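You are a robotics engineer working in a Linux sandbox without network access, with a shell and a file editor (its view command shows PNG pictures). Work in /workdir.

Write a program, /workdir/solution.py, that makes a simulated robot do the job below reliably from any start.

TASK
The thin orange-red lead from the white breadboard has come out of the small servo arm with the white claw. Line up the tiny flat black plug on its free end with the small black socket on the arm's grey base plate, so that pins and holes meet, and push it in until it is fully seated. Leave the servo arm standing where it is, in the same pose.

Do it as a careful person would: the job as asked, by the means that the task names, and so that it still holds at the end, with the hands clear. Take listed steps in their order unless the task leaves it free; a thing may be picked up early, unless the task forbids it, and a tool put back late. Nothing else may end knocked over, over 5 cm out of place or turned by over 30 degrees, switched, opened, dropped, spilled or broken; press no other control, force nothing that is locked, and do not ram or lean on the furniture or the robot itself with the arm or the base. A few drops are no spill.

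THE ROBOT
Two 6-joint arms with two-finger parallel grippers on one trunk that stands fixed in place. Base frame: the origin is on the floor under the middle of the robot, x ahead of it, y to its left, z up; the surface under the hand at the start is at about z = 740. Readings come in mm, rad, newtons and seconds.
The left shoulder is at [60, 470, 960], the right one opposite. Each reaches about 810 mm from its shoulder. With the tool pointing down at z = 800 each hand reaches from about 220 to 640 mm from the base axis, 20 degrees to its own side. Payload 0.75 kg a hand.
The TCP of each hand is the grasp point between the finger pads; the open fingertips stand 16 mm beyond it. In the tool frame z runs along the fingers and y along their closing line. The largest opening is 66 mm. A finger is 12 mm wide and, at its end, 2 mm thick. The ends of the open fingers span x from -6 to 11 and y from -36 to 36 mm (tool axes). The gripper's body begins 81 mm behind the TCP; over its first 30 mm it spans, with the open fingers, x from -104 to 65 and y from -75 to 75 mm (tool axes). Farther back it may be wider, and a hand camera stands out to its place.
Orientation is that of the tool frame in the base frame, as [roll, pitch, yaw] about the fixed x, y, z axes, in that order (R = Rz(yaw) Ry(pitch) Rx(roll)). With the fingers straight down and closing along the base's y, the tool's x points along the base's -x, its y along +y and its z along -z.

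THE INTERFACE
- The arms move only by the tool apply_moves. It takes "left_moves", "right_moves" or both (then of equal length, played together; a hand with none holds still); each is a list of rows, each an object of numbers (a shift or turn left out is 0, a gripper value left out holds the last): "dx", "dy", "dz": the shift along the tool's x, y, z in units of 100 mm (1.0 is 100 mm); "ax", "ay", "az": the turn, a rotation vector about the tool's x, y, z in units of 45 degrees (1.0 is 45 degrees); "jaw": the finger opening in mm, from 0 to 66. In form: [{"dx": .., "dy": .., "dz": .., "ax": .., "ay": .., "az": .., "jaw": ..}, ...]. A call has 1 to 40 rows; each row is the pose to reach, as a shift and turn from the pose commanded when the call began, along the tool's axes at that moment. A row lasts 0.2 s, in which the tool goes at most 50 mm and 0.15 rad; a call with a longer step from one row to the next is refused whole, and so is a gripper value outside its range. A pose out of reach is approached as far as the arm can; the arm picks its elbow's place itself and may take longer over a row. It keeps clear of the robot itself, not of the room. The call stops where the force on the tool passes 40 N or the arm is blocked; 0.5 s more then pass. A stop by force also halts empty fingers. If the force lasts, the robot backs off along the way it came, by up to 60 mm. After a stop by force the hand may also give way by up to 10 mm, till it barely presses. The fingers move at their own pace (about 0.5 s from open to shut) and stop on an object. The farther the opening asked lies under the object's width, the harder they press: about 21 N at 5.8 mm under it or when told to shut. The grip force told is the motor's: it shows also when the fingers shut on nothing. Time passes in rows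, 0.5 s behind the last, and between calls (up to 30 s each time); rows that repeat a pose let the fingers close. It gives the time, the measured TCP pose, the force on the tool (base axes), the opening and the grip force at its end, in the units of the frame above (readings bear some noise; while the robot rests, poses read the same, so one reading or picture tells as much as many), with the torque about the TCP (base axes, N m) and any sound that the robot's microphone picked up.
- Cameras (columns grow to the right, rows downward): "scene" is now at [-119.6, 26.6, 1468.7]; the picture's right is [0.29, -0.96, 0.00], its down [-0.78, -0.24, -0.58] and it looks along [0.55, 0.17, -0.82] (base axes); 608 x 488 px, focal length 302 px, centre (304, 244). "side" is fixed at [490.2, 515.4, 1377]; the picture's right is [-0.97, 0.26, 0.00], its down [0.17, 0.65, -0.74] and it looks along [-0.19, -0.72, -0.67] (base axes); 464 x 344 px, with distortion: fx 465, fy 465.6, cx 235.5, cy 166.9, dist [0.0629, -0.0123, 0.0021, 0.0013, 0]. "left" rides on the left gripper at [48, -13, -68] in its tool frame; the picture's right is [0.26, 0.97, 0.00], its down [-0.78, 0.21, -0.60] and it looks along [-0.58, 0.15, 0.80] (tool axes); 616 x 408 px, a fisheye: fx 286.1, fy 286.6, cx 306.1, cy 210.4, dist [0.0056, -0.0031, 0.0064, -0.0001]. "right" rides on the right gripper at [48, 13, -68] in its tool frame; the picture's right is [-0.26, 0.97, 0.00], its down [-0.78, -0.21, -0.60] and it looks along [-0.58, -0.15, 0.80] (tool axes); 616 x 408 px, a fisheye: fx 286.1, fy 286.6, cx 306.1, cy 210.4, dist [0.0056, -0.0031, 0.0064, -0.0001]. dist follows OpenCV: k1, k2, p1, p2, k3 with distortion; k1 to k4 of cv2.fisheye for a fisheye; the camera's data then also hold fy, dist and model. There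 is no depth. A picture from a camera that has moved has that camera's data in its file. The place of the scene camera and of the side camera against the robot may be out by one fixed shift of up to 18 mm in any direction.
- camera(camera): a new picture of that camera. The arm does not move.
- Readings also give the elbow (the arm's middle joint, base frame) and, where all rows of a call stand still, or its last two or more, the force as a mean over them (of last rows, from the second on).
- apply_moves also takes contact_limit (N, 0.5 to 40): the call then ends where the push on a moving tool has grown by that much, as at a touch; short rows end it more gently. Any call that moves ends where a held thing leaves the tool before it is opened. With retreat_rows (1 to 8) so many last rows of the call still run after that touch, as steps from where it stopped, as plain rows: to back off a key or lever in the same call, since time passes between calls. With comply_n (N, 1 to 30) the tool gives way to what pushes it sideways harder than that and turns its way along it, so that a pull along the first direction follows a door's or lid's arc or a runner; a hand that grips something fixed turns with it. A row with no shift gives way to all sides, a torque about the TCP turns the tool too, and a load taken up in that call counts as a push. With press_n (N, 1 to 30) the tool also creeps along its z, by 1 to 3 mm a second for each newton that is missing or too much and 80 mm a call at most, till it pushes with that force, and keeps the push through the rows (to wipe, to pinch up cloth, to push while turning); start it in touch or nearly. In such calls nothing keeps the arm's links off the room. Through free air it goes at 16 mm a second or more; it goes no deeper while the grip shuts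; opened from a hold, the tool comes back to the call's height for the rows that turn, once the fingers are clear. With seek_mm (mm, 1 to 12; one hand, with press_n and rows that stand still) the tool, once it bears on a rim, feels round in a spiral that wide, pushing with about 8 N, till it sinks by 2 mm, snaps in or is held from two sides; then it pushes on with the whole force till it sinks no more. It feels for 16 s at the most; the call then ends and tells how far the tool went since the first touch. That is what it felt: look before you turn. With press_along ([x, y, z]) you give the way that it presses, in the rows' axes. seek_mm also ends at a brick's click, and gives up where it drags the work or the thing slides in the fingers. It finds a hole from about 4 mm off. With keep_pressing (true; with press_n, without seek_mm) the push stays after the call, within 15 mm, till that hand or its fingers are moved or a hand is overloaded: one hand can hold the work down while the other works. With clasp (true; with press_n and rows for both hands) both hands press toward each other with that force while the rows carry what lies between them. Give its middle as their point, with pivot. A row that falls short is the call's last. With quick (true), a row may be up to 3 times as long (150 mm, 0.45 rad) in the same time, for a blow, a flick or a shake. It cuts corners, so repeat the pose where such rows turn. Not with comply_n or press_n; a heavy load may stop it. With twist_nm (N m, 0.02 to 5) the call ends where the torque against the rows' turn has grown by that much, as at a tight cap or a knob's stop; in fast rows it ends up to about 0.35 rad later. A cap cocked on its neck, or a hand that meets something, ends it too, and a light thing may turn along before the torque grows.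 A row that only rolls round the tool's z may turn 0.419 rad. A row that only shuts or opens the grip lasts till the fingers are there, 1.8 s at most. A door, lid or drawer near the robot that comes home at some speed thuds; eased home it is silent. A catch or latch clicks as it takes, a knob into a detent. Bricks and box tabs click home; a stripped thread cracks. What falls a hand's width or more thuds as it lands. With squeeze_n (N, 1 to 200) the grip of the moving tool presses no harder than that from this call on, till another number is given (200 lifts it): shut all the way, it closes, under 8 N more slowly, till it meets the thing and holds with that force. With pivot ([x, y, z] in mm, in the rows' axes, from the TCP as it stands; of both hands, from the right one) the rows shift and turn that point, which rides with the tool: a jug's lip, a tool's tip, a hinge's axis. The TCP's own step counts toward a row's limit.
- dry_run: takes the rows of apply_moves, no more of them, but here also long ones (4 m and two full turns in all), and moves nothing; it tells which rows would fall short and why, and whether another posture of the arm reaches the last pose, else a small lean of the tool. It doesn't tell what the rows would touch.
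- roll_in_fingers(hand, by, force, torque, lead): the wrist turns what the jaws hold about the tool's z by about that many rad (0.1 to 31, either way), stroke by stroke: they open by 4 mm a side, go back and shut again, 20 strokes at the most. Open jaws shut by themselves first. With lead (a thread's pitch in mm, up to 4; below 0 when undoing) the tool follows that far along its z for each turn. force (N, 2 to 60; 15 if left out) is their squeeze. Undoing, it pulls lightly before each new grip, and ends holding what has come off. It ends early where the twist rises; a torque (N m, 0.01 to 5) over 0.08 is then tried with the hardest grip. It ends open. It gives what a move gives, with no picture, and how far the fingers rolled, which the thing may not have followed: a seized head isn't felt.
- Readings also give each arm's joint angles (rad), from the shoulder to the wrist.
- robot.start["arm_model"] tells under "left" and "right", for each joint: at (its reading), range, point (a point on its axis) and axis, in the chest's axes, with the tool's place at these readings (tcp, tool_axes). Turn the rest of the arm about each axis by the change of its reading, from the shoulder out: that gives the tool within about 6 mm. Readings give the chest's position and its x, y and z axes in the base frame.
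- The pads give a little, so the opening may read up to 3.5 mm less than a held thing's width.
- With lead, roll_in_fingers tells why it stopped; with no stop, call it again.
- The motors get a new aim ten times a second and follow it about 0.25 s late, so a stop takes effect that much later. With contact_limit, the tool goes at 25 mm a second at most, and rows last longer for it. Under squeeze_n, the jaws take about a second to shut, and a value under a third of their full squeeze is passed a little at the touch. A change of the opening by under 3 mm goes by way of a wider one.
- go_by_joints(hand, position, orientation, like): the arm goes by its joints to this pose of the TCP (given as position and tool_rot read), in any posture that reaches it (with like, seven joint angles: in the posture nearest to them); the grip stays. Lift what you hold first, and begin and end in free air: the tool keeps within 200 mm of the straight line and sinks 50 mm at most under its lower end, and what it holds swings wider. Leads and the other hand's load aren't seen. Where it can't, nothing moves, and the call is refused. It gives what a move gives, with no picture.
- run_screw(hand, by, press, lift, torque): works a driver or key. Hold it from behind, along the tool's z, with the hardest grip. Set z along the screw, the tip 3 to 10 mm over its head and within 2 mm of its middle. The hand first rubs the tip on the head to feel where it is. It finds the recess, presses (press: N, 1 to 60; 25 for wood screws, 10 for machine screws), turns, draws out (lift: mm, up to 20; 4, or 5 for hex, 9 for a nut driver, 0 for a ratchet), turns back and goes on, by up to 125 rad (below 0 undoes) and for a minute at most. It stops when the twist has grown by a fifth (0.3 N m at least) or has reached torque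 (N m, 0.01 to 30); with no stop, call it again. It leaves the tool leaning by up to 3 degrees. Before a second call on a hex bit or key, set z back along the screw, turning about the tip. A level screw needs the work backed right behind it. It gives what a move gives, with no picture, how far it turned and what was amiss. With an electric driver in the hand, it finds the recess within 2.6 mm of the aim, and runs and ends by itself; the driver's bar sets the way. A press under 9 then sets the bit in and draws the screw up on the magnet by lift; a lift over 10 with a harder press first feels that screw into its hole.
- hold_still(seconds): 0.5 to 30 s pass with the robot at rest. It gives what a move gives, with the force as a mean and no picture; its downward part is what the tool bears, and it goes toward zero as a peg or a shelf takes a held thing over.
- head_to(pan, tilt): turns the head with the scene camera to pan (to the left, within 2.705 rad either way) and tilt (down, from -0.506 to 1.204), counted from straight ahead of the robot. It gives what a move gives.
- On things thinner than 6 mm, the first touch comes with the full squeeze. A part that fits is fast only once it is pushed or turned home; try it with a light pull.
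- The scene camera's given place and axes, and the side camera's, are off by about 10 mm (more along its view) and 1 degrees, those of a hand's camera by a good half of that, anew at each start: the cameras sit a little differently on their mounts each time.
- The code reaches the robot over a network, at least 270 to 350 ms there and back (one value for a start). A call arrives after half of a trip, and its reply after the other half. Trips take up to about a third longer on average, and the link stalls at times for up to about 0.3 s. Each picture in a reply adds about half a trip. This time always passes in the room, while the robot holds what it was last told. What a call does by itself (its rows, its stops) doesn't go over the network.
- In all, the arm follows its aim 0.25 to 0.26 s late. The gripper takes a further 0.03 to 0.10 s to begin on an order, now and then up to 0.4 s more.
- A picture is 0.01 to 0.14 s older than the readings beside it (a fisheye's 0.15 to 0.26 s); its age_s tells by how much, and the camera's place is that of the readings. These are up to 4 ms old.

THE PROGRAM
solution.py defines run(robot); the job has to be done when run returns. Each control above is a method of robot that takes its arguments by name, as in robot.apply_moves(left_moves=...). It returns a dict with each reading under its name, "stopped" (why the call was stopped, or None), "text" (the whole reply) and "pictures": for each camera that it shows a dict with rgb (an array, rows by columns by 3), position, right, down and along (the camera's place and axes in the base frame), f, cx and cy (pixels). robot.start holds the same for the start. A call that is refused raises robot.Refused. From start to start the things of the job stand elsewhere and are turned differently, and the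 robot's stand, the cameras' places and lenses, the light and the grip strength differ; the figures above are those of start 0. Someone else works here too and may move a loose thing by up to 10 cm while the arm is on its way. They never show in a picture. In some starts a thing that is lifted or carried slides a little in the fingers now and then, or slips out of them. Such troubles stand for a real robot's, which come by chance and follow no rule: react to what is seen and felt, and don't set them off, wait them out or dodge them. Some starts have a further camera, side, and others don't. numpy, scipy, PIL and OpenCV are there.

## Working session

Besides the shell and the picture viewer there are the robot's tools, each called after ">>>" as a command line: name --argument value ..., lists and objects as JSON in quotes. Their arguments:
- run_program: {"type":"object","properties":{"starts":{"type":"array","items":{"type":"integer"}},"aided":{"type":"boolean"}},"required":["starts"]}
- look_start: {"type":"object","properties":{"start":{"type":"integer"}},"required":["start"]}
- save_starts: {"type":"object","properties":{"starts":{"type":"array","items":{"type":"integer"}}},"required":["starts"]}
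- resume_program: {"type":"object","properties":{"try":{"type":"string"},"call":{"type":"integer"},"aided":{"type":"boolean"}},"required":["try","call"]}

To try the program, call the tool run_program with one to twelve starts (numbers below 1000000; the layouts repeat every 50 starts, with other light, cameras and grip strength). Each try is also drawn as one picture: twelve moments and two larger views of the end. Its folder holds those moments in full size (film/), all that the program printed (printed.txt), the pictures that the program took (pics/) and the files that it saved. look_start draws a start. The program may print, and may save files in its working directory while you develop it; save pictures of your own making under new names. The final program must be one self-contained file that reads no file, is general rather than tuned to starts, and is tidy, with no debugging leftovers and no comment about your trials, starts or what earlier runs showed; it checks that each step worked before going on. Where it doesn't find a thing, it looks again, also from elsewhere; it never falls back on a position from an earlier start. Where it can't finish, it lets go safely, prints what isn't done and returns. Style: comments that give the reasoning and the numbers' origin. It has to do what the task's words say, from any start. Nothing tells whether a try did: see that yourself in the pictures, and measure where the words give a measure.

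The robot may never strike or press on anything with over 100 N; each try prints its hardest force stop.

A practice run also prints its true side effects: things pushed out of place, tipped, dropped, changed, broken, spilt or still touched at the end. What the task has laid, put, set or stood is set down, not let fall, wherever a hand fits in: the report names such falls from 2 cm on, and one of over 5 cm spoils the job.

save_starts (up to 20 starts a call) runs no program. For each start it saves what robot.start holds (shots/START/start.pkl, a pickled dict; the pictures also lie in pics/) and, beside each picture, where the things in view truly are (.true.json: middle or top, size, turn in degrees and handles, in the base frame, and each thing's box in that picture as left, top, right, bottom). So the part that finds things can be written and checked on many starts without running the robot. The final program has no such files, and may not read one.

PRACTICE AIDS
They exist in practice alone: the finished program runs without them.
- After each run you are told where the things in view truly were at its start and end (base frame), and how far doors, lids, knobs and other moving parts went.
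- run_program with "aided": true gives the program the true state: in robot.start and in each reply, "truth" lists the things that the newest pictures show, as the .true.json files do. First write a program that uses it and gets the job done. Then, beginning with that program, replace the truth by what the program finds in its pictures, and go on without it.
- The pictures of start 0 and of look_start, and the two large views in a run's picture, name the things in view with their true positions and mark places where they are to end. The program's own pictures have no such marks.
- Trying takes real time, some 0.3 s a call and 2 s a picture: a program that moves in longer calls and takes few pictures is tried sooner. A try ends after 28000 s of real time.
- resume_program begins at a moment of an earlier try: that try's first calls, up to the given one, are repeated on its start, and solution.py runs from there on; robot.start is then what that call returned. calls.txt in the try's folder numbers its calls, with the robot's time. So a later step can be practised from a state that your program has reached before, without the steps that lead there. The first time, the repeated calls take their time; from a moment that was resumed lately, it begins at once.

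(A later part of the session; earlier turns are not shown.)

>>> run_program --starts '[20007,20013,20015,20019,20022,20023,20025,20026,20027,20028,20029,20030]' --aided true

```text
start 20007: the program ran to its end; ended at 292 s after 133 calls; force stops 0; side effects: none; picture: runs/089_start20007/film.png
truly, at the start (base frame, mm): servo lead rig plug middle [501.0, 182.0, 746.0], turned -157.0 degrees; servo claw rig middle [433.0, 1.0, 765.0], turned 112.0 degrees; claw finger middle [399.0, 137.0, 828.0], turned to 17.5 degrees (shut 0.0, open 35.0); claw thumb middle [363.0, 122.0, 828.0], turned to 17.5 degrees (shut 0.0, open 35.0); claw wrist middle [401.0, 96.0, 815.0], turned to 0.0 degrees (shut -75.0, open 75.0); claw boom middle [424.0, 48.0, 826.0], turned to -0.0 degrees (shut -25.0, open 50.0); claw turntable middle [436.0, 2.0, 815.0], turned to -0.0 degrees (shut -75.0, open 75.0); pan knob middle [524.0, 319.0, 769.0], turned to 0.0 degrees (shut -150.0, open 150.0); roll knob middle [544.0, 294.0, 769.0], turned to -0.0 degrees (shut -150.0, open 150.0); tilt knob middle [563.0, 269.0, 769.0], turned to -50.0 degrees (shut -150.0, open 150.0); claw knob middle [583.0, 244.0, 769.0], turned to 0.0 degrees (shut -150.0, open 150.0); knob board middle [572.0, 287.0, 760.0], turned -52.0 degrees; crocodile clip middle [600.0, 362.0, 800.0], turned -142.0 degrees; claw wire middle [616.0, 344.0, 798.0]; roll wire middle [603.0, 366.0, 793.0]; pan wire middle [605.0, 365.0, 794.0]
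truly, at the end (base frame, mm): servo lead rig plug middle [433.0, -55.0, 762.0], turned 105.0 degrees; servo claw rig middle [433.0, 1.0, 765.0], turned 112.0 degrees; pan knob middle [524.0, 319.0, 769.0], turned to 0.0 degrees (shut -150.0, open 150.0); stripboard middle [525.0, -595.0, 748.0], turned -84.0 degrees; crocodile clip middle [600.0, 362.0, 800.0], turned -142.0 degrees; roll wire middle [603.0, 366.0, 793.0]; pan wire middle [605.0, 365.0, 794.0]; claw wire middle [616.0, 344.0, 798.0]; roll knob middle [544.0, 294.0, 769.0], turned to -0.0 degrees (shut -150.0, open 150.0); tilt knob middle [563.0, 269.0, 769.0], turned to -50.0 degrees (shut -150.0, open 150.0); pliers middle [607.0, -616.0, 748.0], turned -94.0 degrees; tilt wire middle [649.0, 330.0, 801.0]; knob board middle [572.0, 287.0, 760.0], turned -52.0 degrees; weight disc middle [649.0, 363.0, 768.0], turned -102.0 degrees; breadboard middle [684.0, 371.0, 806.0], turned -142.0 degrees; claw finger middle [399.0, 137.0, 828.0], turned to 17.5 degrees (shut 0.0, open 35.0)
truly, parts that move: claw finger turns from 0 (shut) to 35 (open) degrees: 17.5 at the start, 17.5 to 17.5 on the way, 17.5 at the end; claw thumb turns from 0 (shut) to 35 (open) degrees: 17.5 at the start, 17.5 to 17.5 on the way, 17.5 at the end; claw wrist turns from -75 (shut) to 75 (open) degrees: 0 at the start, 0 to 0 on the way, 0 at the end; claw boom turns from -25 (shut) to 50 (open) degrees: -0 at the start, -0.1 to -0 on the way, -0.1 at the end; claw turntable turns from -75 (shut) to 75 (open) degrees: -0 at the start, -0 to -0 on the way, -0 at the end; pan knob turns from -150 (shut) to 150 (open) degrees: 0 at the start, 0 to 0 on the way, 0 at the end; roll knob turns from -150 (shut) to 150 (open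) degrees: -0 at the start, -0 to -0 on the way, -0 at the end; tilt knob turns from -150 (shut) to 150 (open) degrees: -50 at the start, -50 to -50 on the way, -50 at the end
stored s.pkl 33
[43] [496.5 177.7 746.3] yaw -158 tilt 1 46 grip none
aim [0. 0. 0.] 0.99
lead 0.0 1.0
dragged 7.89 left [  32.9 -183.7] -25.0
[80] [532.7  -4.  747.1] yaw -136 tilt 15 25 grip 4.2 right w3 lean 41 open 19
   wound 0.00 est 474
  [111] ['heard: snap']
ins 0 0 0 [ 1.1  0.2 -0.3 -0.1 -0.1  0.2] 2.1
END 133 292.1 TRUE [433.0, -55.0, 762.0] inrig [-51.9  21.   22. ] yaw 105.0 tilt 0

start 20013: the program ran to its end; ended at 573 s after 285 calls; force stops 0; side effects: none; picture: runs/089_start20013/film.png
truly, at the start (base frame, mm): servo lead rig plug middle [334.0, -57.0, 747.0], turned 102.0 degrees; servo claw rig middle [459.0, -60.0, 765.0], turned -50.0 degrees; claw turntable middle [456.0, -62.0, 815.0], turned to -0.0 degrees (shut -75.0, open 75.0); claw boom middle [482.0, -102.0, 826.0], turned to -0.0 degrees (shut -25.0, open 50.0); claw finger middle [533.0, -179.0, 828.0], turned to 17.5 degrees (shut 0.0, open 35.0); claw wrist middle [518.0, -141.0, 815.0], turned to 0.0 degrees (shut -75.0, open 75.0); servo lead middle [536.0, 91.0, 766.0]; claw thumb middle [563.0, -154.0, 828.0], turned to 17.5 degrees (shut 0.0, open 35.0); pan knob middle [524.0, 219.0, 769.0], turned to 0.0 degrees (shut -150.0, open 150.0); roll knob middle [544.0, 194.0, 769.0], turned to -0.0 degrees (shut -150.0, open 150.0); tilt knob middle [563.0, 169.0, 769.0], turned to -50.0 degrees (shut -150.0, open 150.0); knob board middle [572.0, 187.0, 760.0], turned -52.0 degrees; crocodile clip middle [600.0, 262.0, 800.0], turned -142.0 degrees; claw wire middle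 [616.0, 244.0, 798.0]; roll wire middle [603.0, 266.0, 793.0]; pan wire middle [605.0, 265.0, 794.0]
truly, at the end (base frame, mm): servo lead rig plug middle [442.0, -7.0, 762.0], turned -50.0 degrees; servo claw rig middle [459.0, -60.0, 765.0], turned -50.0 degrees; crocodile clip middle [594.0, 264.0, 800.0], turned -149.0 degrees; roll wire middle [598.0, 266.0, 793.0]; pan wire middle [599.0, 266.0, 794.0]; stripboard middle [525.0, -695.0, 748.0], turned -84.0 degrees; claw finger middle [533.0, -179.0, 828.0], turned to 17.5 degrees (shut 0.0, open 35.0); claw wire middle [608.0, 244.0, 798.0]; claw wrist middle [518.0, -141.0, 815.0], turned to 0.1 degrees (shut -75.0, open 75.0); claw thumb middle [563.0, -154.0, 828.0], turned to 17.5 degrees (shut 0.0, open 35.0); tilt wire middle [639.0, 226.0, 802.0]; pliers middle [607.0, -716.0, 748.0], turned -94.0 degrees; test cube middle [700.0, -435.0, 748.0], turned -78.0 degrees; weight disc middle [649.0, 263.0, 768.0], turned -102.0 degrees; knob board middle [559.0, 192.0, 760.0], turned -57.0 degrees; fibreboard base plate middle [682.0, 351.0, 742.0], turned -113.0 degrees
truly, parts that move: claw turntable turns from -75 (shut) to 75 (open) degrees: -0 at the start, -0 to -0 on the way, -0 at the end; claw boom turns from -25 (shut) to 50 (open) degrees: -0 at the start, -0.1 to -0 on the way, -0.1 at the end; claw finger turns from 0 (shut) to 35 (open) degrees: 17.5 at the start, 17.5 to 17.5 on the way, 17.5 at the end; claw wrist turns from -75 (shut) to 75 (open) degrees: 0 at the start, 0 to 0.1 on the way, 0.1 at the end; claw thumb turns from 0 (shut) to 35 (open) degrees: 17.5 at the start, 17.5 to 17.5 on the way, 17.5 at the end; pan knob turns from -150 (shut) to 150 (open) degrees: 0 at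 the start, 0 to 0 on the way, -0 at the end; roll knob turns from -150 (shut) to 150 (open) degrees: -0 at the start, -0 to -0 on the way, -0 at the end; tilt knob turns from -150 (shut) to 150 (open) degrees: -50 at the start, -50 to -50 on the way, -50 at the end
stored s.pkl 31
[42] [335.2 -58.  746.4] yaw 102 tilt 9 26 grip 7.4 right w3 lean -8 open 22
   wound 0.37 est 355
aim [0. 0. 0.] 1.0
lead 1.5 1.0
dragged 7.17 right [-81.1 105.2] -25.0
[86] [266.1  49.1 744.8] yaw 87 tilt 49 32 grip 9.3 left w12 lean 4 open 20
   wound 0.00 est 355
aim [0. 0. 0.] 0.99
lead 0.8 1.0
dragged 2.17 left [-0.2 -4.9] -0.0
[123] [262.4  55.8 743.2] yaw 66 tilt 68 46 grip 10.6 left w12 lean 44 open 28
   wound 0.28 est 355
aim [0. 0. 0.] 1.0
lead 0.4 1.0
dragged 8.31 left [-26.3  80.8] -50.0
[159] [245.3 166.1 743.3] yaw 29 tilt 72 33 grip 7.6 left w12 lean 39 open 28
   wound 0.14 est 355
aim [0. 0. 0.] 0.81
lead 0.8 1.0
dragged 3.52 left [-2.1 -7.3] 21.0
[195] [245.3 157.  747.5] yaw 60 tilt 23 46 grip 7.2 left w12 lean 3 open 20
   wound 0.37 est 355
[211] the fingers are 0.0 mm apart, not on the plug as planned @sight_held<new<pick<attempt
[230] [259.8 192.9 748.4] yaw 43 tilt 25 20 grip 9.2 right w3 lean -27 open 19
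   wound 0.37 est 355
slack 11.08
  [264] ['heard: snap']
ins 0 0 0 [ 0.   0.3  0.4  0.1 -0.1  0. ] 2.3
END 285 573.3 TRUE [442.0, -7.0, 762.0] inrig [-51.5  21.   22. ] yaw -50.0 tilt 0

start 20015: the program ran to its end; ended at 407 s after 201 calls; force stops 0; side effects: none; picture: runs/089_start20015/film.png
truly, at the start (base frame, mm): servo lead rig plug middle [320.0, 96.0, 746.0], turned -55.0 degrees; servo claw rig middle [473.0, -77.0, 765.0], turned -105.0 degrees; claw finger middle [418.0, -206.0, 828.0], turned to 17.5 degrees (shut 0.0, open 35.0); claw boom middle [452.0, -120.0, 826.0], turned to -0.0 degrees (shut -25.0, open 50.0); claw wrist middle [441.0, -172.0, 815.0], turned to 0.0 degrees (shut -75.0, open 75.0); claw thumb middle [457.0, -216.0, 828.0], turned to 17.5 degrees (shut 0.0, open 35.0); claw turntable middle [470.0, -76.0, 815.0], turned to -0.0 degrees (shut -75.0, open 75.0); servo lead middle [527.0, 222.0, 765.0]; tilt knob middle [563.0, 269.0, 769.0], turned to -50.0 degrees (shut -150.0, open 150.0); claw knob middle [583.0, 244.0, 769.0], turned to 0.0 degrees (shut -150.0, open 150.0); knob board middle [572.0, 287.0, 760.0], turned -52.0 degrees
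truly, at the end (base frame, mm): servo lead rig plug middle [506.0, -32.0, 762.0], turned -111.0 degrees; servo claw rig middle [473.0, -77.0, 765.0], turned -105.0 degrees; stripboard middle [525.0, -595.0, 748.0], turned -84.0 degrees; claw thumb middle [457.0, -216.0, 828.0], turned to 17.5 degrees (shut 0.0, open 35.0); crocodile clip middle [600.0, 362.0, 800.0], turned -142.0 degrees; claw finger middle [419.0, -206.0, 828.0], turned to 17.5 degrees (shut 0.0, open 35.0); pan wire middle [605.0, 365.0, 794.0]; claw wire middle [616.0, 344.0, 798.0]; claw wrist middle [442.0, -172.0, 815.0], turned to 0.0 degrees (shut -75.0, open 75.0); tilt knob middle [564.0, 269.0, 769.0], turned to -50.0 degrees (shut -150.0, open 150.0); pliers middle [607.0, -616.0, 748.0], turned -94.0 degrees; knob board middle [572.0, 287.0, 760.0], turned -52.0 degrees; tilt wire middle [649.0, 330.0, 801.0]; weight disc middle [649.0, 363.0, 768.0], turned -102.0 degrees; capacitor middle [675.0, 336.0, 814.0], turned -142.0 degrees; breadboard middle [684.0, 371.0, 806.0], turned -142.0 degrees
truly, parts that move: claw finger turns from 0 (shut) to 35 (open) degrees: 17.5 at the start, 17.5 to 17.5 on the way, 17.5 at the end; claw boom turns from -25 (shut) to 50 (open) degrees: -0 at the start, -0.1 to -0 on the way, -0.1 at the end; claw wrist turns from -75 (shut) to 75 (open) degrees: 0 at the start, 0 to 0 on the way, 0 at the end; claw thumb turns from 0 (shut) to 35 (open) degrees: 17.5 at the start, 17.5 to 17.5 on the way, 17.5 at the end; claw turntable turns from -75 (shut) to 75 (open) degrees: -0 at the start, -0 to -0 on the way, -0 at the end; tilt knob turns from -150 (shut) to 150 (open) degrees: -50 at the start, -50 to -50 on the way, -50 at the end; claw knob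 turns from -150 (shut) to 150 (open) degrees: 0 at the start, 0 to 0 on the way, 0 at the end; roll knob turns from -150 (shut) to 150 (open) degrees: -0 at the start, -0 to -0 on the way, -0 at the end
stored s.pkl 33
[43] [320.2  95.2 745.4] yaw -54 tilt 33 30 grip 6.1 left w3 lean -15 open 19
   wound 0.00 est 419
aim [0. 2. 0.] 1.03
lead 0.2 1.0
dragged 2.15 left [ 3.4 -4.7] -0.0
[79] [308.9 104.8 745.9] yaw -70 tilt 31 38 grip 8.2 left w3 lean -9 open 29
   wound 0.00 est 419
aim [0. 0. 0.] 1.0
lead 0.0 1.0
dragged 5.48 left [ 87.6 -27.9] -0.0
[121] close views show no plug near [395.  80. 751.] @inspect<new<find_plug<attempt
[138] close views show no plug near [380.  60. 746.] @inspect<new<find_plug<attempt
[147] [380.7  59.7 745.9] yaw -42 tilt 23 46 grip 3.6 left w3 lean 37 open 11
   wound 0.00 est 419
  [179] ['heard: snap']
ins 0 -1 0 [ 0.3  0.1 -1.1  0.1 -0.1  0.1] 2.2
END 201 406.9 TRUE [506.0, -32.0, 762.0] inrig [-52.   20.2  22. ] yaw -111.0 tilt 0

start 20019: the program ran to its end; ended at 281 s after 132 calls; force stops 0; side effects: none; picture: runs/089_start20019/film.png
truly, at the start (base frame, mm): servo lead rig plug middle [457.0, 115.0, 746.0], turned 85.0 degrees; servo claw rig middle [405.0, -70.0, 765.0], turned -175.0 degrees; claw boom middle [358.0, -65.0, 826.0], turned to -0.0 degrees (shut -25.0, open 50.0); claw thumb middle [269.0, -102.0, 828.0], turned to 17.5 degrees (shut 0.0, open 35.0); claw finger middle [265.0, -62.0, 828.0], turned to 17.5 degrees (shut 0.0, open 35.0); claw wrist middle [305.0, -72.0, 815.0], turned to 0.0 degrees (shut -75.0, open 75.0); claw turntable middle [405.0, -66.0, 815.0], turned to -0.0 degrees (shut -75.0, open 75.0); pan knob middle [524.0, 269.0, 769.0], turned to 0.0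 degrees (shut -150.0, open 150.0); roll knob middle [544.0, 244.0, 769.0], turned to -0.0 degrees (shut -150.0, open 150.0); knob board middle [572.0, 237.0, 760.0], turned -52.0 degrees; crocodile clip middle [600.0, 312.0, 800.0], turned -142.0 degrees; claw wire middle [616.0, 294.0, 798.0]; roll wire middle [603.0, 316.0, 793.0]; pan wire middle [605.0, 315.0, 794.0]; servo lead middle [627.0, 175.0, 758.0]; tilt wire middle [649.0, 280.0, 801.0]
truly, at the end (base frame, mm): servo lead rig plug middle [459.0, -87.0, 762.0], turned -175.0 degrees; servo claw rig middle [405.0, -70.0, 765.0], turned -175.0 degrees; crocodile clip middle [600.0, 312.0, 800.0], turned -142.0 degrees; stripboard middle [525.0, -645.0, 748.0], turned -84.0 degrees; pan wire middle [605.0, 315.0, 794.0]; pliers middle [607.0, -666.0, 748.0], turned -94.0 degrees; weight disc middle [648.0, 313.0, 768.0], turned -102.0 degrees; knob board middle [572.0, 237.0, 760.0], turned -52.0 degrees; breadboard middle [684.0, 321.0, 806.0], turned -142.0 degrees; fibreboard base plate middle [682.0, 400.0, 742.0], turned -113.0 degrees; test cube middle [700.0, -385.0, 748.0], turned -78.0 degrees; crocodile clip middle [658.0, 238.0, 793.0], turned -142.0 degrees; claw thumb middle [269.0, -102.0, 828.0], turned to 17.5 degrees (shut 0.0, open 35.0); screw dish middle [730.0, -460.0, 753.0], turned -90.0 degrees; claw boom middle [358.0, -65.0, 826.0], turned to -0.1 degrees (shut -25.0, open 50.0); claw turntable middle [405.0, -67.0, 815.0], turned to 0.0 degrees (shut -75.0, open 75.0)
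truly, parts that move: claw boom turns from -25 (shut) to 50 (open) degrees: -0 at the start, -0.1 to -0 on the way, -0.1 at the end; claw thumb turns from 0 (shut) to 35 (open) degrees: 17.5 at the start, 17.5 to 17.5 on the way, 17.5 at the end; claw finger turns from 0 (shut) to 35 (open) degrees: 17.5 at the start, 17.5 to 17.5 on the way, 17.5 at the end; claw wrist turns from -75 (shut) to 75 (open) degrees: 0 at the start, 0 to 0 on the way, 0 at the end; claw turntable turns from -75 (shut) to 75 (open) degrees: -0 at the start, -0 to -0 on the way, 0 at the end; pan knob turns from -150 (shut) to 150 (open) degrees: 0 at the start, 0 to 0 on the way, 0 at the end; roll knob turns from -150 (shut) to 150 (open) degrees: -0 at the start, -0 to -0 on the way, -0 at the end; claw knob turns from -150 (shut) to 150 (open) degrees: 0 at the start, 0 to 0 on the way, 0 at the end
stored s.pkl 32
[42] [454.2 116.2 745.1] yaw 85 tilt 1 42 grip 5.5 right w3 lean 35 open 19
   wound 0.00 est 443
aim [0. 0. 0.] 0.98
lead 1.3 1.0
dragged 3.67 left [-58.8 -10.6] 50.0
[78] [382.2  83.4 745.4] yaw 126 tilt 2 42 grip 0.6 right w3 lean 47 open 14
   wound 0.00 est 443
  [111] ['heard: snap']
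ins 0 0 0 [ 0.5 -0.5  0.2 -0.1 -0.  -0. ] 2.2
END 132 280.6 TRUE [459.0, -87.0, 762.0] inrig [-52.3  21.6  22. ] yaw -175.0 tilt 0

start 20022: the program ran to its end; ended at 196 s after 95 calls; force stops 0; side effects: none; picture: runs/089_start20022/film.png
truly, at the start (base frame, mm): servo lead rig plug middle [357.0, 163.0, 746.0], turned 88.0 degrees; servo claw rig middle [421.0, -49.0, 765.0], turned -164.0 degrees; claw thumb middle [293.0, -106.0, 828.0], turned to 17.5 degrees (shut 0.0, open 35.0); claw finger middle [282.0, -68.0, 828.0], turned to 17.5 degrees (shut 0.0, open 35.0); claw boom middle [374.0, -53.0, 826.0], turned to -0.0 degrees (shut -25.0, open 50.0); claw wrist middle [323.0, -70.0, 815.0], turned to 0.0 degrees (shut -75.0, open 75.0); claw turntable middle [420.0, -46.0, 815.0], turned to -0.0 degrees (shut -75.0, open 75.0); pan knob middle [524.0, 269.0, 769.0], turned to 0.0 degrees (shut -150.0, open 150.0); servo lead middle [563.0, 193.0, 764.0]; knob board middle [572.0, 237.0, 760.0], turned -52.0 degrees; crocodile clip middle [600.0, 312.0, 800.0], turned -142.0 degrees
truly, at the end (base frame, mm): servo lead rig plug middle [477.0, -55.0, 762.0], turned -169.0 degrees; servo claw rig middle [421.0, -49.0, 765.0], turned -164.0 degrees; stripboard middle [525.0, -645.0, 748.0], turned -84.0 degrees; pliers middle [607.0, -666.0, 748.0], turned -94.0 degrees; weight disc middle [649.0, 313.0, 768.0], turned -102.0 degrees; knob board middle [572.0, 237.0, 760.0], turned -52.0 degrees; breadboard middle [684.0, 321.0, 806.0], turned -142.0 degrees; fibreboard base plate middle [682.0, 401.0, 742.0], turned -113.0 degrees; claw thumb middle [293.0, -106.0, 828.0], turned to 17.5 degrees (shut 0.0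, open 35.0); test cube middle [700.0, -385.0, 748.0], turned -78.0 degrees; crocodile clip middle [659.0, 238.0, 793.0], turned -142.0 degrees; screw dish middle [730.0, -460.0, 753.0], turned -90.0 degrees; claw wrist middle [323.0, -70.0, 815.0], turned to 0.1 degrees (shut -75.0, open 75.0); claw finger middle [282.0, -68.0, 828.0], turned to 17.5 degrees (shut 0.0, open 35.0)
truly, parts that move: claw thumb turns from 0 (shut) to 35 (open) degrees: 17.5 at the start, 17.5 to 17.5 on the way, 17.5 at the end; claw finger turns from 0 (shut) to 35 (open) degrees: 17.5 at the start, 17.5 to 17.5 on the way, 17.5 at the end; claw boom turns from -25 (shut) to 50 (open) degrees: -0 at the start, -0.1 to -0 on the way, -0.1 at the end; claw wrist turns from -75 (shut) to 75 (open) degrees: 0 at the start, 0 to 0.1 on the way, 0.1 at the end; claw turntable turns from -75 (shut) to 75 (open) degrees: -0 at the start, -0 to -0 on the way, -0 at the end; pan knob turns from -150 (shut) to 150 (open) degrees: 0 at the start, 0 to 0 on the way, 0 at the end; roll knob turns from -150 (shut) to 150 (open) degrees: -0 at the start, -0 to -0 on the way, -0 at the end; tilt knob turns from -150 (shut) to 150 (open) degrees: -50 at the start, -50 to -50 on the way, -50 at the end
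stored s.pkl 31
[41] [359.7 162.4 745.4] yaw 88 tilt 2 46 grip 3.0 left w3 lean 48 open 14
   wound 0.09 est 419
  [73] ['heard: snap']
ins 0 -1 0 [-0.4  0.6 -0.8  0.   0.3 -0.2] 2.3
END 95 195.7 TRUE [477.0, -55.0, 762.0] inrig [-52.2  21.2  22. ] yaw -169.0 tilt 0

start 20023: the program ran to its end; ended at 214 s after 91 calls; force stops 0; side effects: none; picture: runs/089_start20023/film.png
truly, at the start (base frame, mm): servo lead rig plug middle [529.0, -12.0, 746.0], turned -73.0 degrees; servo claw rig middle [406.0, -9.0, 765.0], turned 70.0 degrees; claw thumb middle [434.0, 128.0, 828.0], turned to 17.5 degrees (shut 0.0, open 35.0); claw finger middle [471.0, 115.0, 828.0], turned to 17.5 degrees (shut 0.0, open 35.0); claw boom middle [430.0, 32.0, 826.0], turned to -0.0 degrees (shut -25.0, open 50.0); claw wrist middle [446.0, 83.0, 815.0], turned to 0.0 degrees (shut -75.0, open 75.0); claw turntable middle [409.0, -10.0, 815.0], turned to -0.0 degrees (shut -75.0, open 75.0); pan knob middle [524.0, 219.0, 769.0], turned to 0.0 degrees (shut -150.0, open 150.0); roll knob middle [544.0, 194.0, 769.0], turned to -0.0 degrees (shut -150.0, open 150.0); tilt knob middle [563.0, 169.0, 769.0], turned to -50.0 degrees (shut -150.0, open 150.0); claw knob middle [583.0, 144.0, 769.0], turned to 0.0 degrees (shut -150.0, open 150.0); knob board middle [572.0, 187.0, 760.0], turned -52.0 degrees; crocodile clip middle [600.0, 262.0, 800.0], turned -142.0 degrees; claw wire middle [616.0, 244.0, 798.0]; roll wire middle [603.0, 266.0, 793.0]; pan wire middle [605.0, 265.0, 794.0]
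truly, at the end (base frame, mm): servo lead rig plug middle [369.0, -51.0, 762.0], turned 64.0 degrees; servo claw rig middle [406.0, -9.0, 765.0], turned 70.0 degrees; crocodile clip middle [599.0, 263.0, 800.0], turned -143.0 degrees; stripboard middle [525.0, -695.0, 748.0], turned -84.0 degrees; roll wire middle [603.0, 266.0, 793.0]; pan wire middle [604.0, 265.0, 794.0]; pan knob middle [524.0, 219.0, 769.0], turned to 0.0 degrees (shut -150.0, open 150.0); claw wire middle [616.0, 244.0, 798.0]; claw thumb middle [434.0, 128.0, 828.0], turned to 17.5 degrees (shut 0.0, open 35.0); roll knob middle [544.0, 194.0, 769.0], turned to -0.0 degrees (shut -150.0, open 150.0); timer chip middle [662.0, 259.0, 804.0], turned -143.0 degrees; claw finger middle [471.0, 115.0, 828.0], turned to 17.5 degrees (shut 0.0, open 35.0); pliers middle [607.0, -716.0, 748.0], turned -94.0 degrees; weight disc middle [649.0, 263.0, 768.0], turned -102.0 degrees; tilt wire middle [648.0, 230.0, 801.0]; test cube middle [700.0, -435.0, 748.0], turned -78.0 degrees
truly, parts that move: claw thumb turns from 0 (shut) to 35 (open) degrees: 17.5 at the start, 17.5 to 17.5 on the way, 17.5 at the end; claw finger turns from 0 (shut) to 35 (open) degrees: 17.5 at the start, 17.5 to 17.5 on the way, 17.5 at the end; claw boom turns from -25 (shut) to 50 (open) degrees: -0 at the start, -0.2 to -0 on the way, -0.2 at the end; claw wrist turns from -75 (shut) to 75 (open) degrees: 0 at the start, 0 to 0.1 on the way, 0.1 at the end; claw turntable turns from -75 (shut) to 75 (open) degrees: -0 at the start, -0 to -0 on the way, 0 at the end; pan knob turns from -150 (shut) to 150 (open) degrees: 0 at the start, 0 to 0 on the way, 0 at the end; roll knob turns from -150 (shut) to 150 (open)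 degrees: -0 at the start, -0 to -0 on the way, -0 at the end; tilt knob turns from -150 (shut) to 150 (open) degrees: -50 at the start, -50 to -50 on the way, -50 at the end
stored s.pkl 31
[42] [530.3 -10.5 746.5] yaw -74 tilt 2 46 grip 4.9 right w3 lean -22 open 19
   wound 0.00 est 432
socket [0.4 0.8 0.5] [ 0.1  0.  -0. ] 0.55
  [70] ['heard: snap']
ins 0 3 0 [-0.7 -0.1  2.1  0.1  0.3 -0.1] 2.1
END 91 214.2 TRUE [369.0, -51.0, 762.0] inrig [-52.1  20.4  22. ] yaw 64.0 tilt 0

start 20025: the program ran to its end; ended at 171 s after 95 calls; force stops 0; side effects: none; picture: runs/089_start20025/film.png
truly, at the start (base frame, mm): servo lead rig plug middle [378.0, 71.0, 746.0], turned 121.0 degrees; servo claw rig middle [471.0, -17.0, 765.0], turned 75.0 degrees; claw turntable middle [474.0, -18.0, 815.0], turned to -0.0 degrees (shut -75.0, open 75.0); claw boom middle [492.0, 26.0, 826.0], turned to -0.0 degrees (shut -25.0, open 50.0); claw wrist middle [502.0, 78.0, 815.0], turned to 0.0 degrees (shut -75.0, open 75.0); claw thumb middle [487.0, 122.0, 828.0], turned to 17.5 degrees (shut 0.0, open 35.0); claw finger middle [525.0, 112.0, 828.0], turned to 17.5 degrees (shut 0.0, open 35.0); servo lead middle [568.0, 196.0, 764.0]
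truly, at the end (base frame, mm): servo lead rig plug middle [437.0, -62.0, 762.0], turned 74.0 degrees; servo claw rig middle [471.0, -17.0, 765.0], turned 75.0 degrees; stripboard middle [525.0, -595.0, 748.0], turned -84.0 degrees; crocodile clip middle [600.0, 362.0, 800.0], turned -145.0 degrees; pan wire middle [605.0, 364.0, 794.0]; claw wire middle [616.0, 344.0, 798.0]; pliers middle [607.0, -616.0, 748.0], turned -94.0 degrees; knob board middle [572.0, 287.0, 760.0], turned -52.0 degrees; tilt wire middle [648.0, 328.0, 802.0]; weight disc middle [649.0, 363.0, 768.0], turned -102.0 degrees; claw knob middle [583.0, 244.0, 769.0], turned to 0.0 degrees (shut -150.0, open 150.0); breadboard middle [685.0, 367.0, 806.0], turned -145.0 degrees; crocodile clip middle [654.0, 285.0, 793.0], turned -145.0 degrees; claw thumb middle [487.0, 122.0, 828.0], turned to 17.5 degrees (shut 0.0, open 35.0); fibreboard base plate middle [682.0, 451.0, 742.0], turned -113.0 degrees; claw finger middle [525.0, 112.0, 828.0], turned to 17.5 degrees (shut 0.0, open 35.0)
truly, parts that move: claw turntable turns from -75 (shut) to 75 (open) degrees: -0 at the start, -0 to -0 on the way, 0 at the end; claw boom turns from -25 (shut) to 50 (open) degrees: -0 at the start, -0.1 to -0 on the way, -0.1 at the end; claw wrist turns from -75 (shut) to 75 (open) degrees: 0 at the start, 0 to 0 on the way, 0 at the end; claw thumb turns from 0 (shut) to 35 (open) degrees: 17.5 at the start, 17.5 to 17.5 on the way, 17.5 at the end; claw finger turns from 0 (shut) to 35 (open) degrees: 17.5 at the start, 17.5 to 17.5 on the way, 17.5 at the end; pan knob turns from -150 (shut) to 150 (open) degrees: 0 at the start, 0 to 0 on the way, -0 at the end; roll knob turns from -150 (shut) to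 150 (open) degrees: -0 at the start, -0 to -0 on the way, -0 at the end; tilt knob turns from -150 (shut) to 150 (open) degrees: -50 at the start, -50 to -50 on the way, -50 at the end
stored s.pkl 30
[40] [387.1  70.9 745.5] yaw 121 tilt 0 46 grip 0.8 right w3 lean 44 open 11
   wound 0.00 est 482
slack 11.97
  [74] ['heard: snap']
ins 0 -1 0 [ 0.1 -0.  -0.2  0.2  0.   0. ] 2.1
END 95 170.8 TRUE [437.0, -62.0, 762.0] inrig [-52.3  21.2  22. ] yaw 74.0 tilt 0

start 20026: the program ran to its end; ended at 276 s after 152 calls; force stops 0; side effects: none; picture: runs/089_start20026/film.png
truly, at the start (base frame, mm): servo lead rig plug middle [408.0, 170.0, 746.0], turned 58.0 degrees; servo claw rig middle [426.0, -28.0, 765.0], turned 80.0 degrees; claw turntable middle [430.0, -29.0, 815.0], turned to -0.0 degrees (shut -75.0, open 75.0); claw boom middle [443.0, 16.0, 826.0], turned to -0.0 degrees (shut -25.0, open 50.0); claw wrist middle [450.0, 69.0, 815.0], turned to 0.0 degrees (shut -75.0, open 75.0); claw thumb middle [431.0, 112.0, 828.0], turned to 17.5 degrees (shut 0.0, open 35.0); claw finger middle [470.0, 105.0, 828.0], turned to 17.5 degrees (shut 0.0, open 35.0); pan knob middle [474.0, 319.0, 769.0], turned to 0.0 degrees (shut -150.0, open 150.0); roll knob middle [494.0, 294.0, 769.0], turned to -0.0 degrees (shut -150.0, open 150.0); tilt knob middle [513.0, 269.0, 769.0], turned to -50.0 degrees (shut -150.0, open 150.0); claw knob middle [533.0, 244.0, 769.0], turned to 0.0 degrees (shut -150.0, open 150.0); knob board middle [522.0, 287.0, 760.0], turned -52.0 degrees; crocodile clip middle [550.0, 362.0, 800.0], turned -142.0 degrees; claw wire middle [566.0, 344.0, 798.0]; roll wire middle [553.0, 366.0, 793.0]; pan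 wire middle [555.0, 365.0, 794.0]
truly, at the end (base frame, mm): servo lead rig plug middle [396.0, -75.0, 762.0], turned 80.0 degrees; servo claw rig middle [426.0, -28.0, 765.0], turned 80.0 degrees; crocodile clip middle [551.0, 345.0, 800.0], turned -155.0 degrees; stripboard middle [475.0, -595.0, 748.0], turned -84.0 degrees; pan wire middle [557.0, 346.0, 794.0]; pliers middle [557.0, -615.0, 748.0], turned -94.0 degrees; tilt wire middle [592.0, 303.0, 801.0]; weight disc middle [598.0, 363.0, 768.0], turned -102.0 degrees; knob board middle [509.0, 277.0, 760.0], turned -63.0 degrees; breadboard middle [636.0, 335.0, 806.0], turned -155.0 degrees; fibreboard base plate middle [632.0, 451.0, 742.0], turned -113.0 degrees; crocodile clip middle [592.0, 260.0, 793.0], turned -155.0 degrees; test cube middle [650.0, -335.0, 748.0], turned -78.0 degrees; screw dish middle [680.0, -410.0, 753.0], turned -90.0 degrees; claw thumb middle [431.0, 112.0, 827.0], turned to 17.5 degrees (shut 0.0, open 35.0); small bolt middle [690.0, -426.0, 747.0], turned 15.0 degrees
truly, parts that move: claw turntable turns from -75 (shut) to 75 (open) degrees: -0 at the start, -0 to -0 on the way, -0 at the end; claw boom turns from -25 (shut) to 50 (open) degrees: -0 at the start, -0.5 to -0 on the way, -0.5 at the end; claw wrist turns from -75 (shut) to 75 (open) degrees: 0 at the start, 0 to 0.2 on the way, 0.2 at the end; claw thumb turns from 0 (shut) to 35 (open) degrees: 17.5 at the start, 17.5 to 17.5 on the way, 17.5 at the end; claw finger turns from 0 (shut) to 35 (open) degrees: 17.5 at the start, 17.5 to 17.5 on the way, 17.5 at the end; pan knob turns from -150 (shut) to 150 (open) degrees: 0 at the start, 0 to 0 on the way, -0 at the end; roll knob turns from -150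 (shut) to 150 (open) degrees: -0 at the start, -0 to -0 on the way, -0 at the end; tilt knob turns from -150 (shut) to 150 (open) degrees: -50 at the start, -50 to -50 on the way, -50 at the end
stored s.pkl 33
[45] [410.7 170.4 745.2] yaw 55 tilt 3 17 grip 2.2 left w3 lean -32 open 14
   wound 0.00 est 493
slack 11.35
  [129] ['heard: snap']
ins 0 -1 5 [ 0.  -0.8  0.8  4.8 -0.2 -0.1] 2.2
The socket lies at the end of the lead's reach, so the breadboard may have been drawn along.
END 152 276.0 TRUE [396.0, -75.0, 762.0] inrig [-51.5  21.4  22. ] yaw 80.0 tilt 0

start 20027: the program ran to its end; ended at 199 s after 97 calls; force stops 0; side effects: none; picture: runs/089_start20027/film.png
truly, at the start (base frame, mm): servo lead rig plug middle [356.0, 221.0, 746.0], turned -106.0 degrees; servo claw rig middle [445.0, -119.0, 765.0], turned -109.0 degrees; claw boom middle [421.0, -160.0, 826.0], turned to -0.0 degrees (shut -25.0, open 50.0); claw finger middle [382.0, -244.0, 828.0], turned to 17.5 degrees (shut 0.0, open 35.0); claw turntable middle [442.0, -118.0, 815.0], turned to -0.0 degrees (shut -75.0, open 75.0); claw wrist middle [407.0, -212.0, 815.0], turned to 0.0 degrees (shut -75.0, open 75.0); claw thumb middle [419.0, -257.0, 828.0], turned to 17.5 degrees (shut 0.0, open 35.0); pan knob middle [524.0, 319.0, 769.0], turned to 0.0 degrees (shut -150.0, open 150.0); roll knob middle [544.0, 294.0, 769.0], turned to -0.0 degrees (shut -150.0, open 150.0); tilt knob middle [563.0, 269.0, 769.0], turned to -50.0 degrees (shut -150.0, open 150.0); servo lead middle [573.0, 264.0, 763.0]; claw knob middle [583.0, 244.0, 769.0], turned to 0.0 degrees (shut -150.0, open 150.0); knob board middle [572.0, 287.0, 760.0], turned -52.0 degrees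; crocodile clip middle [600.0, 362.0, 800.0], turned -142.0 degrees; claw wire middle [616.0, 344.0, 798.0]; roll wire middle [603.0, 366.0, 793.0]
truly, at the end (base frame, mm): servo lead rig plug middle [482.0, -76.0, 762.0], turned -114.0 degrees; servo claw rig middle [445.0, -119.0, 765.0], turned -109.0 degrees; claw thumb middle [419.0, -257.0, 828.0], turned to 17.5 degrees (shut 0.0, open 35.0); claw finger middle [382.0, -244.0, 828.0], turned to 17.5 degrees (shut 0.0, open 35.0); pan knob middle [524.0, 319.0, 769.0], turned to 0.0 degrees (shut -150.0, open 150.0); stripboard middle [525.0, -595.0, 748.0], turned -84.0 degrees; claw wrist middle [407.0, -212.0, 815.0], turned to 0.1 degrees (shut -75.0, open 75.0); roll knob middle [544.0, 294.0, 769.0], turned to -0.0 degrees (shut -150.0, open 150.0); claw boom middle [421.0, -160.0, 826.0], turned to -0.1 degrees (shut -25.0, open 50.0); tilt knob middle [563.0, 269.0, 769.0], turned to -50.0 degrees (shut -150.0, open 150.0); pliers middle [607.0, -615.0, 748.0], turned -94.0 degrees; knob board middle [572.0, 287.0, 760.0], turned -52.0 degrees; weight disc middle [648.0, 363.0, 768.0], turned -102.0 degrees; breadboard middle [684.0, 371.0, 806.0], turned -142.0 degrees; claw knob middle [583.0, 244.0, 769.0], turned to 0.0 degrees (shut -150.0, open 150.0); fibreboard base plate middle [682.0, 451.0, 742.0], turned -113.0 degrees
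truly, parts that move: claw boom turns from -25 (shut) to 50 (open) degrees: -0 at the start, -0.1 to -0 on the way, -0.1 at the end; claw finger turns from 0 (shut) to 35 (open) degrees: 17.5 at the start, 17.5 to 17.5 on the way, 17.5 at the end; claw turntable turns from -75 (shut) to 75 (open) degrees: -0 at the start, -0 to -0 on the way, 0 at the end; claw wrist turns from -75 (shut) to 75 (open) degrees: 0 at the start, 0 to 0.1 on the way, 0.1 at the end; claw thumb turns from 0 (shut) to 35 (open) degrees: 17.5 at the start, 17.5 to 17.5 on the way, 17.5 at the end; pan knob turns from -150 (shut) to 150 (open) degrees: 0 at the start, 0 to 0 on the way, 0 at the end; roll knob turns from -150 (shut) to 150 (open) degrees: -0 at the start, -0 to -0 on the way, -0 at the end; tilt knob turns from -150 (shut) to 150 (open) degrees: -50 at the start, -50 to -50 on the way, -50 at the end
stored s.pkl 32
[42] [355.4 222.4 745. ] yaw -105 tilt 1 40 grip 3.4 left w3 lean 44 open 14
   wound 0.00 est 489
slack 4.83
  [75] ['heard: snap']
ins 0 -1 0 [-0.4  0.2 -0.3 -0.2  0.1 -0.2] 2.1
END 97 198.8 TRUE [482.0, -76.0, 762.0] inrig [-52.7  21.   22. ] yaw -114.0 tilt 0

start 20028: the program ran to its end; ended at 361 s after 179 calls; force stops 0; side effects: none; picture: runs/089_start20028/film.png
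truly, at the start (base frame, mm): servo lead rig plug middle [453.0, 119.0, 746.0], turned -88.0 degrees; servo claw rig middle [411.0, -69.0, 765.0], turned 113.0 degrees; claw boom middle [402.0, -23.0, 826.0], turned to -0.0 degrees (shut -25.0, open 50.0); claw turntable middle [414.0, -68.0, 815.0], turned to -0.0 degrees (shut -75.0, open 75.0); claw wrist middle [378.0, 26.0, 815.0], turned to 0.0 degrees (shut -75.0, open 75.0); claw thumb middle [339.0, 51.0, 828.0], turned to 17.5 degrees (shut 0.0, open 35.0); claw finger middle [375.0, 66.0, 828.0], turned to 17.5 degrees (shut 0.0, open 35.0); pan knob middle [474.0, 269.0, 769.0], turned to 0.0 degrees (shut -150.0, open 150.0); roll knob middle [494.0, 244.0, 769.0], turned to -0.0 degrees (shut -150.0, open 150.0); tilt knob middle [513.0, 219.0, 769.0], turned to -50.0 degrees (shut -150.0, open 150.0); claw knob middle [533.0, 194.0, 769.0], turned to 0.0 degrees (shut -150.0, open 150.0); crocodile clip middle [550.0, 312.0, 800.0], turned -142.0 degrees; knob board middle [522.0, 237.0, 760.0], turned -52.0 degrees; claw wire middle [566.0, 294.0, 798.0]; roll wire middle [553.0, 316.0, 793.0]; pan wire middle [555.0, 315.0, 794.0]
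truly, at the end (base frame, mm): servo lead rig plug middle [412.0, -125.0, 762.0], turned 107.0 degrees; servo claw rig middle [411.0, -69.0, 765.0], turned 113.0 degrees; crocodile clip middle [550.0, 312.0, 800.0], turned -145.0 degrees; roll wire middle [554.0, 315.0, 793.0]; pan wire middle [555.0, 314.0, 794.0]; stripboard middle [475.0, -645.0, 748.0], turned -84.0 degrees; pan knob middle [474.0, 269.0, 769.0], turned to 0.0 degrees (shut -150.0, open 150.0); claw wire middle [566.0, 294.0, 798.0]; roll knob middle [494.0, 244.0, 769.0], turned to 0.0 degrees (shut -150.0, open 150.0); pliers middle [557.0, -666.0, 748.0], turned -94.0 degrees; weight disc middle [599.0, 313.0, 768.0], turned -102.0 degrees; breadboard middle [635.0, 317.0, 806.0], turned -145.0 degrees; test cube middle [650.0, -385.0, 748.0], turned -78.0 degrees; tilt knob middle [513.0, 219.0, 769.0], turned to -50.0 degrees (shut -150.0, open 150.0); fibreboard base plate middle [632.0, 401.0, 742.0], turned -113.0 degrees; knob board middle [522.0, 237.0, 760.0], turned -52.0 degrees
truly, parts that move: claw boom turns from -25 (shut) to 50 (open) degrees: -0 at the start, -2.5 to -0 on the way, -1.1 at the end; claw turntable turns from -75 (shut) to 75 (open) degrees: -0 at the start, -1.4 to 0.4 on the way, -0.1 at the end; claw wrist turns from -75 (shut) to 75 (open) degrees: 0 at the start, 0 to 0.2 on the way, 0.2 at the end; claw thumb turns from 0 (shut) to 35 (open) degrees: 17.5 at the start, 17.5 to 17.5 on the way, 17.5 at the end; claw finger turns from 0 (shut) to 35 (open) degrees: 17.5 at the start, 17.5 to 17.5 on the way, 17.5 at the end; pan knob turns from -150 (shut) to 150 (open) degrees: 0 at the start, 0 to 0 on the way, 0 at the end; roll knob turns from -150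 (shut) to 150 (open) degrees: -0 at the start, -0 to -0 on the way, 0 at the end; tilt knob turns from -150 (shut) to 150 (open) degrees: -50 at the start, -50 to -50 on the way, -50 at the end
stored s.pkl 33
[43] [450.1 114.2 745.1] yaw -90 tilt 2 46 grip none
aim [ 1. -1. -0.] 1.0
lead 1.3 1.0
dragged 11.54 left [  92.  -143.3] 50.0
[80] [560.7 -25.8 745.8] yaw -21 tilt 4 46 grip 5.9 right w3 lean -26 open 14
   wound 0.04 est 485
slack 10.46
  [122] ['heard: snap']
ins 2.5 -1 0 [-0.3 -3.2 -0.3 -0.1 -0.1 -0. ] 2.3
  [128] ['heard: pop']
  [158] ['heard: snap']
ins 0 -1 5 [ 0.3 -1.1 -0.2 -5.   0.2  0. ] 2.3
END 179 361.1 TRUE [412.0, -125.0, 762.0] inrig [-51.9  21.   22. ] yaw 107.0 tilt 0

start 20029: the program ran to its end; ended at 181 s after 92 calls; force stops 0; side effects: none; picture: runs/089_start20029/film.png
truly, at the start (base frame, mm): servo lead rig plug middle [301.0, 197.0, 746.0], turned 109.0 degrees; servo claw rig middle [319.0, 34.0, 765.0], turned -79.0 degrees; claw boom middle [319.0, -13.0, 826.0], turned to -0.0 degrees (shut -25.0, open 50.0); claw thumb middle [365.0, -98.0, 828.0], turned to 17.5 degrees (shut 0.0, open 35.0); claw wrist middle [332.0, -65.0, 815.0], turned to 0.0 degrees (shut -75.0, open 75.0); claw finger middle [327.0, -106.0, 828.0], turned to 17.5 degrees (shut 0.0, open 35.0); claw turntable middle [315.0, 33.0, 815.0], turned to -0.0 degrees (shut -75.0, open 75.0); pan knob middle [474.0, 319.0, 769.0], turned to 0.0 degrees (shut -150.0, open 150.0); crocodile clip middle [550.0, 362.0, 800.0], turned -142.0 degrees; roll wire middle [553.0, 366.0, 793.0]; pan wire middle [555.0, 365.0, 794.0]; servo lead middle [511.0, 237.0, 764.0]; claw wire middle [566.0, 344.0, 798.0]; knob board middle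 [522.0, 287.0, 760.0], turned -52.0 degrees; tilt wire middle [599.0, 330.0, 801.0]; capacitor middle [624.0, 336.0, 814.0], turned -142.0 degrees
truly, at the end (base frame, mm): servo lead rig plug middle [329.0, 89.0, 762.0], turned -79.0 degrees; servo claw rig middle [319.0, 34.0, 765.0], turned -79.0 degrees; crocodile clip middle [550.0, 362.0, 800.0], turned -142.0 degrees; pan wire middle [555.0, 365.0, 794.0]; stripboard middle [475.0, -595.0, 748.0], turned -84.0 degrees; claw wire middle [566.0, 344.0, 798.0]; tilt wire middle [599.0, 330.0, 801.0]; pliers middle [557.0, -615.0, 748.0], turned -94.0 degrees; weight disc middle [598.0, 363.0, 768.0], turned -102.0 degrees; knob board middle [522.0, 287.0, 760.0], turned -52.0 degrees; breadboard middle [634.0, 371.0, 806.0], turned -142.0 degrees; crocodile clip middle [608.0, 288.0, 793.0], turned -142.0 degrees; servo lead middle [512.0, 228.0, 767.0]; fibreboard base plate middle [632.0, 451.0, 742.0], turned -113.0 degrees; test cube middle [650.0, -335.0, 748.0], turned -78.0 degrees; screw dish middle [680.0, -410.0, 753.0], turned -90.0 degrees
truly, parts that move: claw boom turns from -25 (shut) to 50 (open) degrees: -0 at the start, -0.1 to -0 on the way, -0.1 at the end; claw thumb turns from 0 (shut) to 35 (open) degrees: 17.5 at the start, 17.5 to 17.5 on the way, 17.5 at the end; claw wrist turns from -75 (shut) to 75 (open) degrees: 0 at the start, 0 to 0 on the way, 0 at the end; claw finger turns from 0 (shut) to 35 (open) degrees: 17.5 at the start, 17.5 to 17.5 on the way, 17.5 at the end; claw turntable turns from -75 (shut) to 75 (open) degrees: -0 at the start, -0 to -0 on the way, -0 at the end; pan knob turns from -150 (shut) to 150 (open) degrees: 0 at the start, 0 to 0 on the way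, 0 at the end; tilt knob turns from -150 (shut) to 150 (open) degrees: -50 at the start, -50 to -50 on the way, -50 at the end; roll knob turns from -150 (shut) to 150 (open) degrees: -0 at the start, -0 to -0 on the way, -0 at the end
stored s.pkl 31
[41] [303.3 197.7 745.4] yaw 109 tilt 0 33 grip 0.9 left w12 lean -16 open 20
   wound 0.00 est 395
  [71] ['heard: snap']
ins 0 0 0 [ 0.5  0.8  0.7  0.3 -0.4  0. ] 11.5
END 92 181.0 TRUE [329.0, 89.0, 762.0] inrig [-52.1  20.3  22. ] yaw -79.0 tilt 0

start 20030: the program ran to its end; ended at 196 s after 98 calls; force stops 0; side effects: none; picture: runs/089_start20030/film.png
truly, at the start (base frame, mm): servo lead rig plug middle [518.0, -11.0, 746.0], turned -88.0 degrees; servo claw rig middle [445.0, -106.0, 765.0], turned -66.0 degrees; claw boom middle [456.0, -152.0, 826.0], turned to -0.0 degrees (shut -25.0, open 50.0); claw finger middle [484.0, -241.0, 828.0], turned to 17.5 degrees (shut 0.0, open 35.0); claw wrist middle [480.0, -200.0, 815.0], turned to 0.0 degrees (shut -75.0, open 75.0); claw turntable middle [442.0, -108.0, 815.0], turned to -0.0 degrees (shut -75.0, open 75.0); claw thumb middle [520.0, -224.0, 828.0], turned to 17.5 degrees (shut 0.0, open 35.0)
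truly, at the end (base frame, mm): servo lead rig plug middle [443.0, -50.0, 762.0], turned -70.0 degrees; servo claw rig middle [445.0, -106.0, 765.0], turned -66.0 degrees; claw finger middle [484.0, -241.0, 828.0], turned to 17.5 degrees (shut 0.0, open 35.0); stripboard middle [525.0, -595.0, 748.0], turned -84.0 degrees; crocodile clip middle [600.0, 362.0, 800.0], turned -142.0 degrees; claw thumb middle [520.0, -224.0, 828.0], turned to 17.5 degrees (shut 0.0, open 35.0); claw wrist middle [480.0, -200.0, 815.0], turned to 0.1 degrees (shut -75.0, open 75.0); pliers middle [607.0, -616.0, 748.0], turned -94.0 degrees; knob board middle [572.0, 287.0, 760.0], turned -52.0 degrees; claw boom middle [456.0, -152.0, 826.0], turned to -0.2 degrees (shut -25.0, open 50.0); weight disc middle [649.0, 363.0, 768.0], turned -102.0 degrees; breadboard middle [684.0, 371.0, 806.0], turned -142.0 degrees; crocodile clip middle [658.0, 288.0, 793.0], turned -142.0 degrees; fibreboard base plate middle [682.0, 450.0, 742.0], turned -113.0 degrees; claw turntable middle [442.0, -107.0, 815.0], turned to -0.0 degrees (shut -75.0, open 75.0); test cube middle [700.0, -335.0, 748.0], turned -78.0 degrees
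truly, parts that move: claw boom turns from -25 (shut) to 50 (open) degrees: -0 at the start, -0.2 to -0 on the way, -0.2 at the end; claw finger turns from 0 (shut) to 35 (open) degrees: 17.5 at the start, 17.5 to 17.5 on the way, 17.5 at the end; claw wrist turns from -75 (shut) to 75 (open) degrees: 0 at the start, 0 to 0.1 on the way, 0.1 at the end; claw turntable turns from -75 (shut) to 75 (open) degrees: -0 at the start, -0 to -0 on the way, -0 at the end; claw thumb turns from 0 (shut) to 35 (open) degrees: 17.5 at the start, 17.5 to 17.5 on the way, 17.5 at the end; pan knob turns from -150 (shut) to 150 (open) degrees: 0 at the start, 0 to 0 on the way, 0 at the end; roll knob turns from -150 (shut) to 150 (open) degrees: -0 at the start, -0 to -0 on the way, -0 at the end; tilt knob turns from -150 (shut) to 150 (open) degrees: -50 at the start, -50 to -50 on the way, -50 at the end
stored s.pkl 32
[43] [516.5 -11.8 745. ] yaw -89 tilt 0 23 grip 1.9 left w12 lean 48 open 28
   wound 0.00 est 473
  [76] ['heard: snap']
ins 0 -1 0 [ 0.8  0.3 -0.2  0.  -0.2  0. ] 11.4
END 98 196.1 TRUE [443.0, -50.0, 762.0] inrig [-52.  21.  22.] yaw -70.0 tilt 0
```

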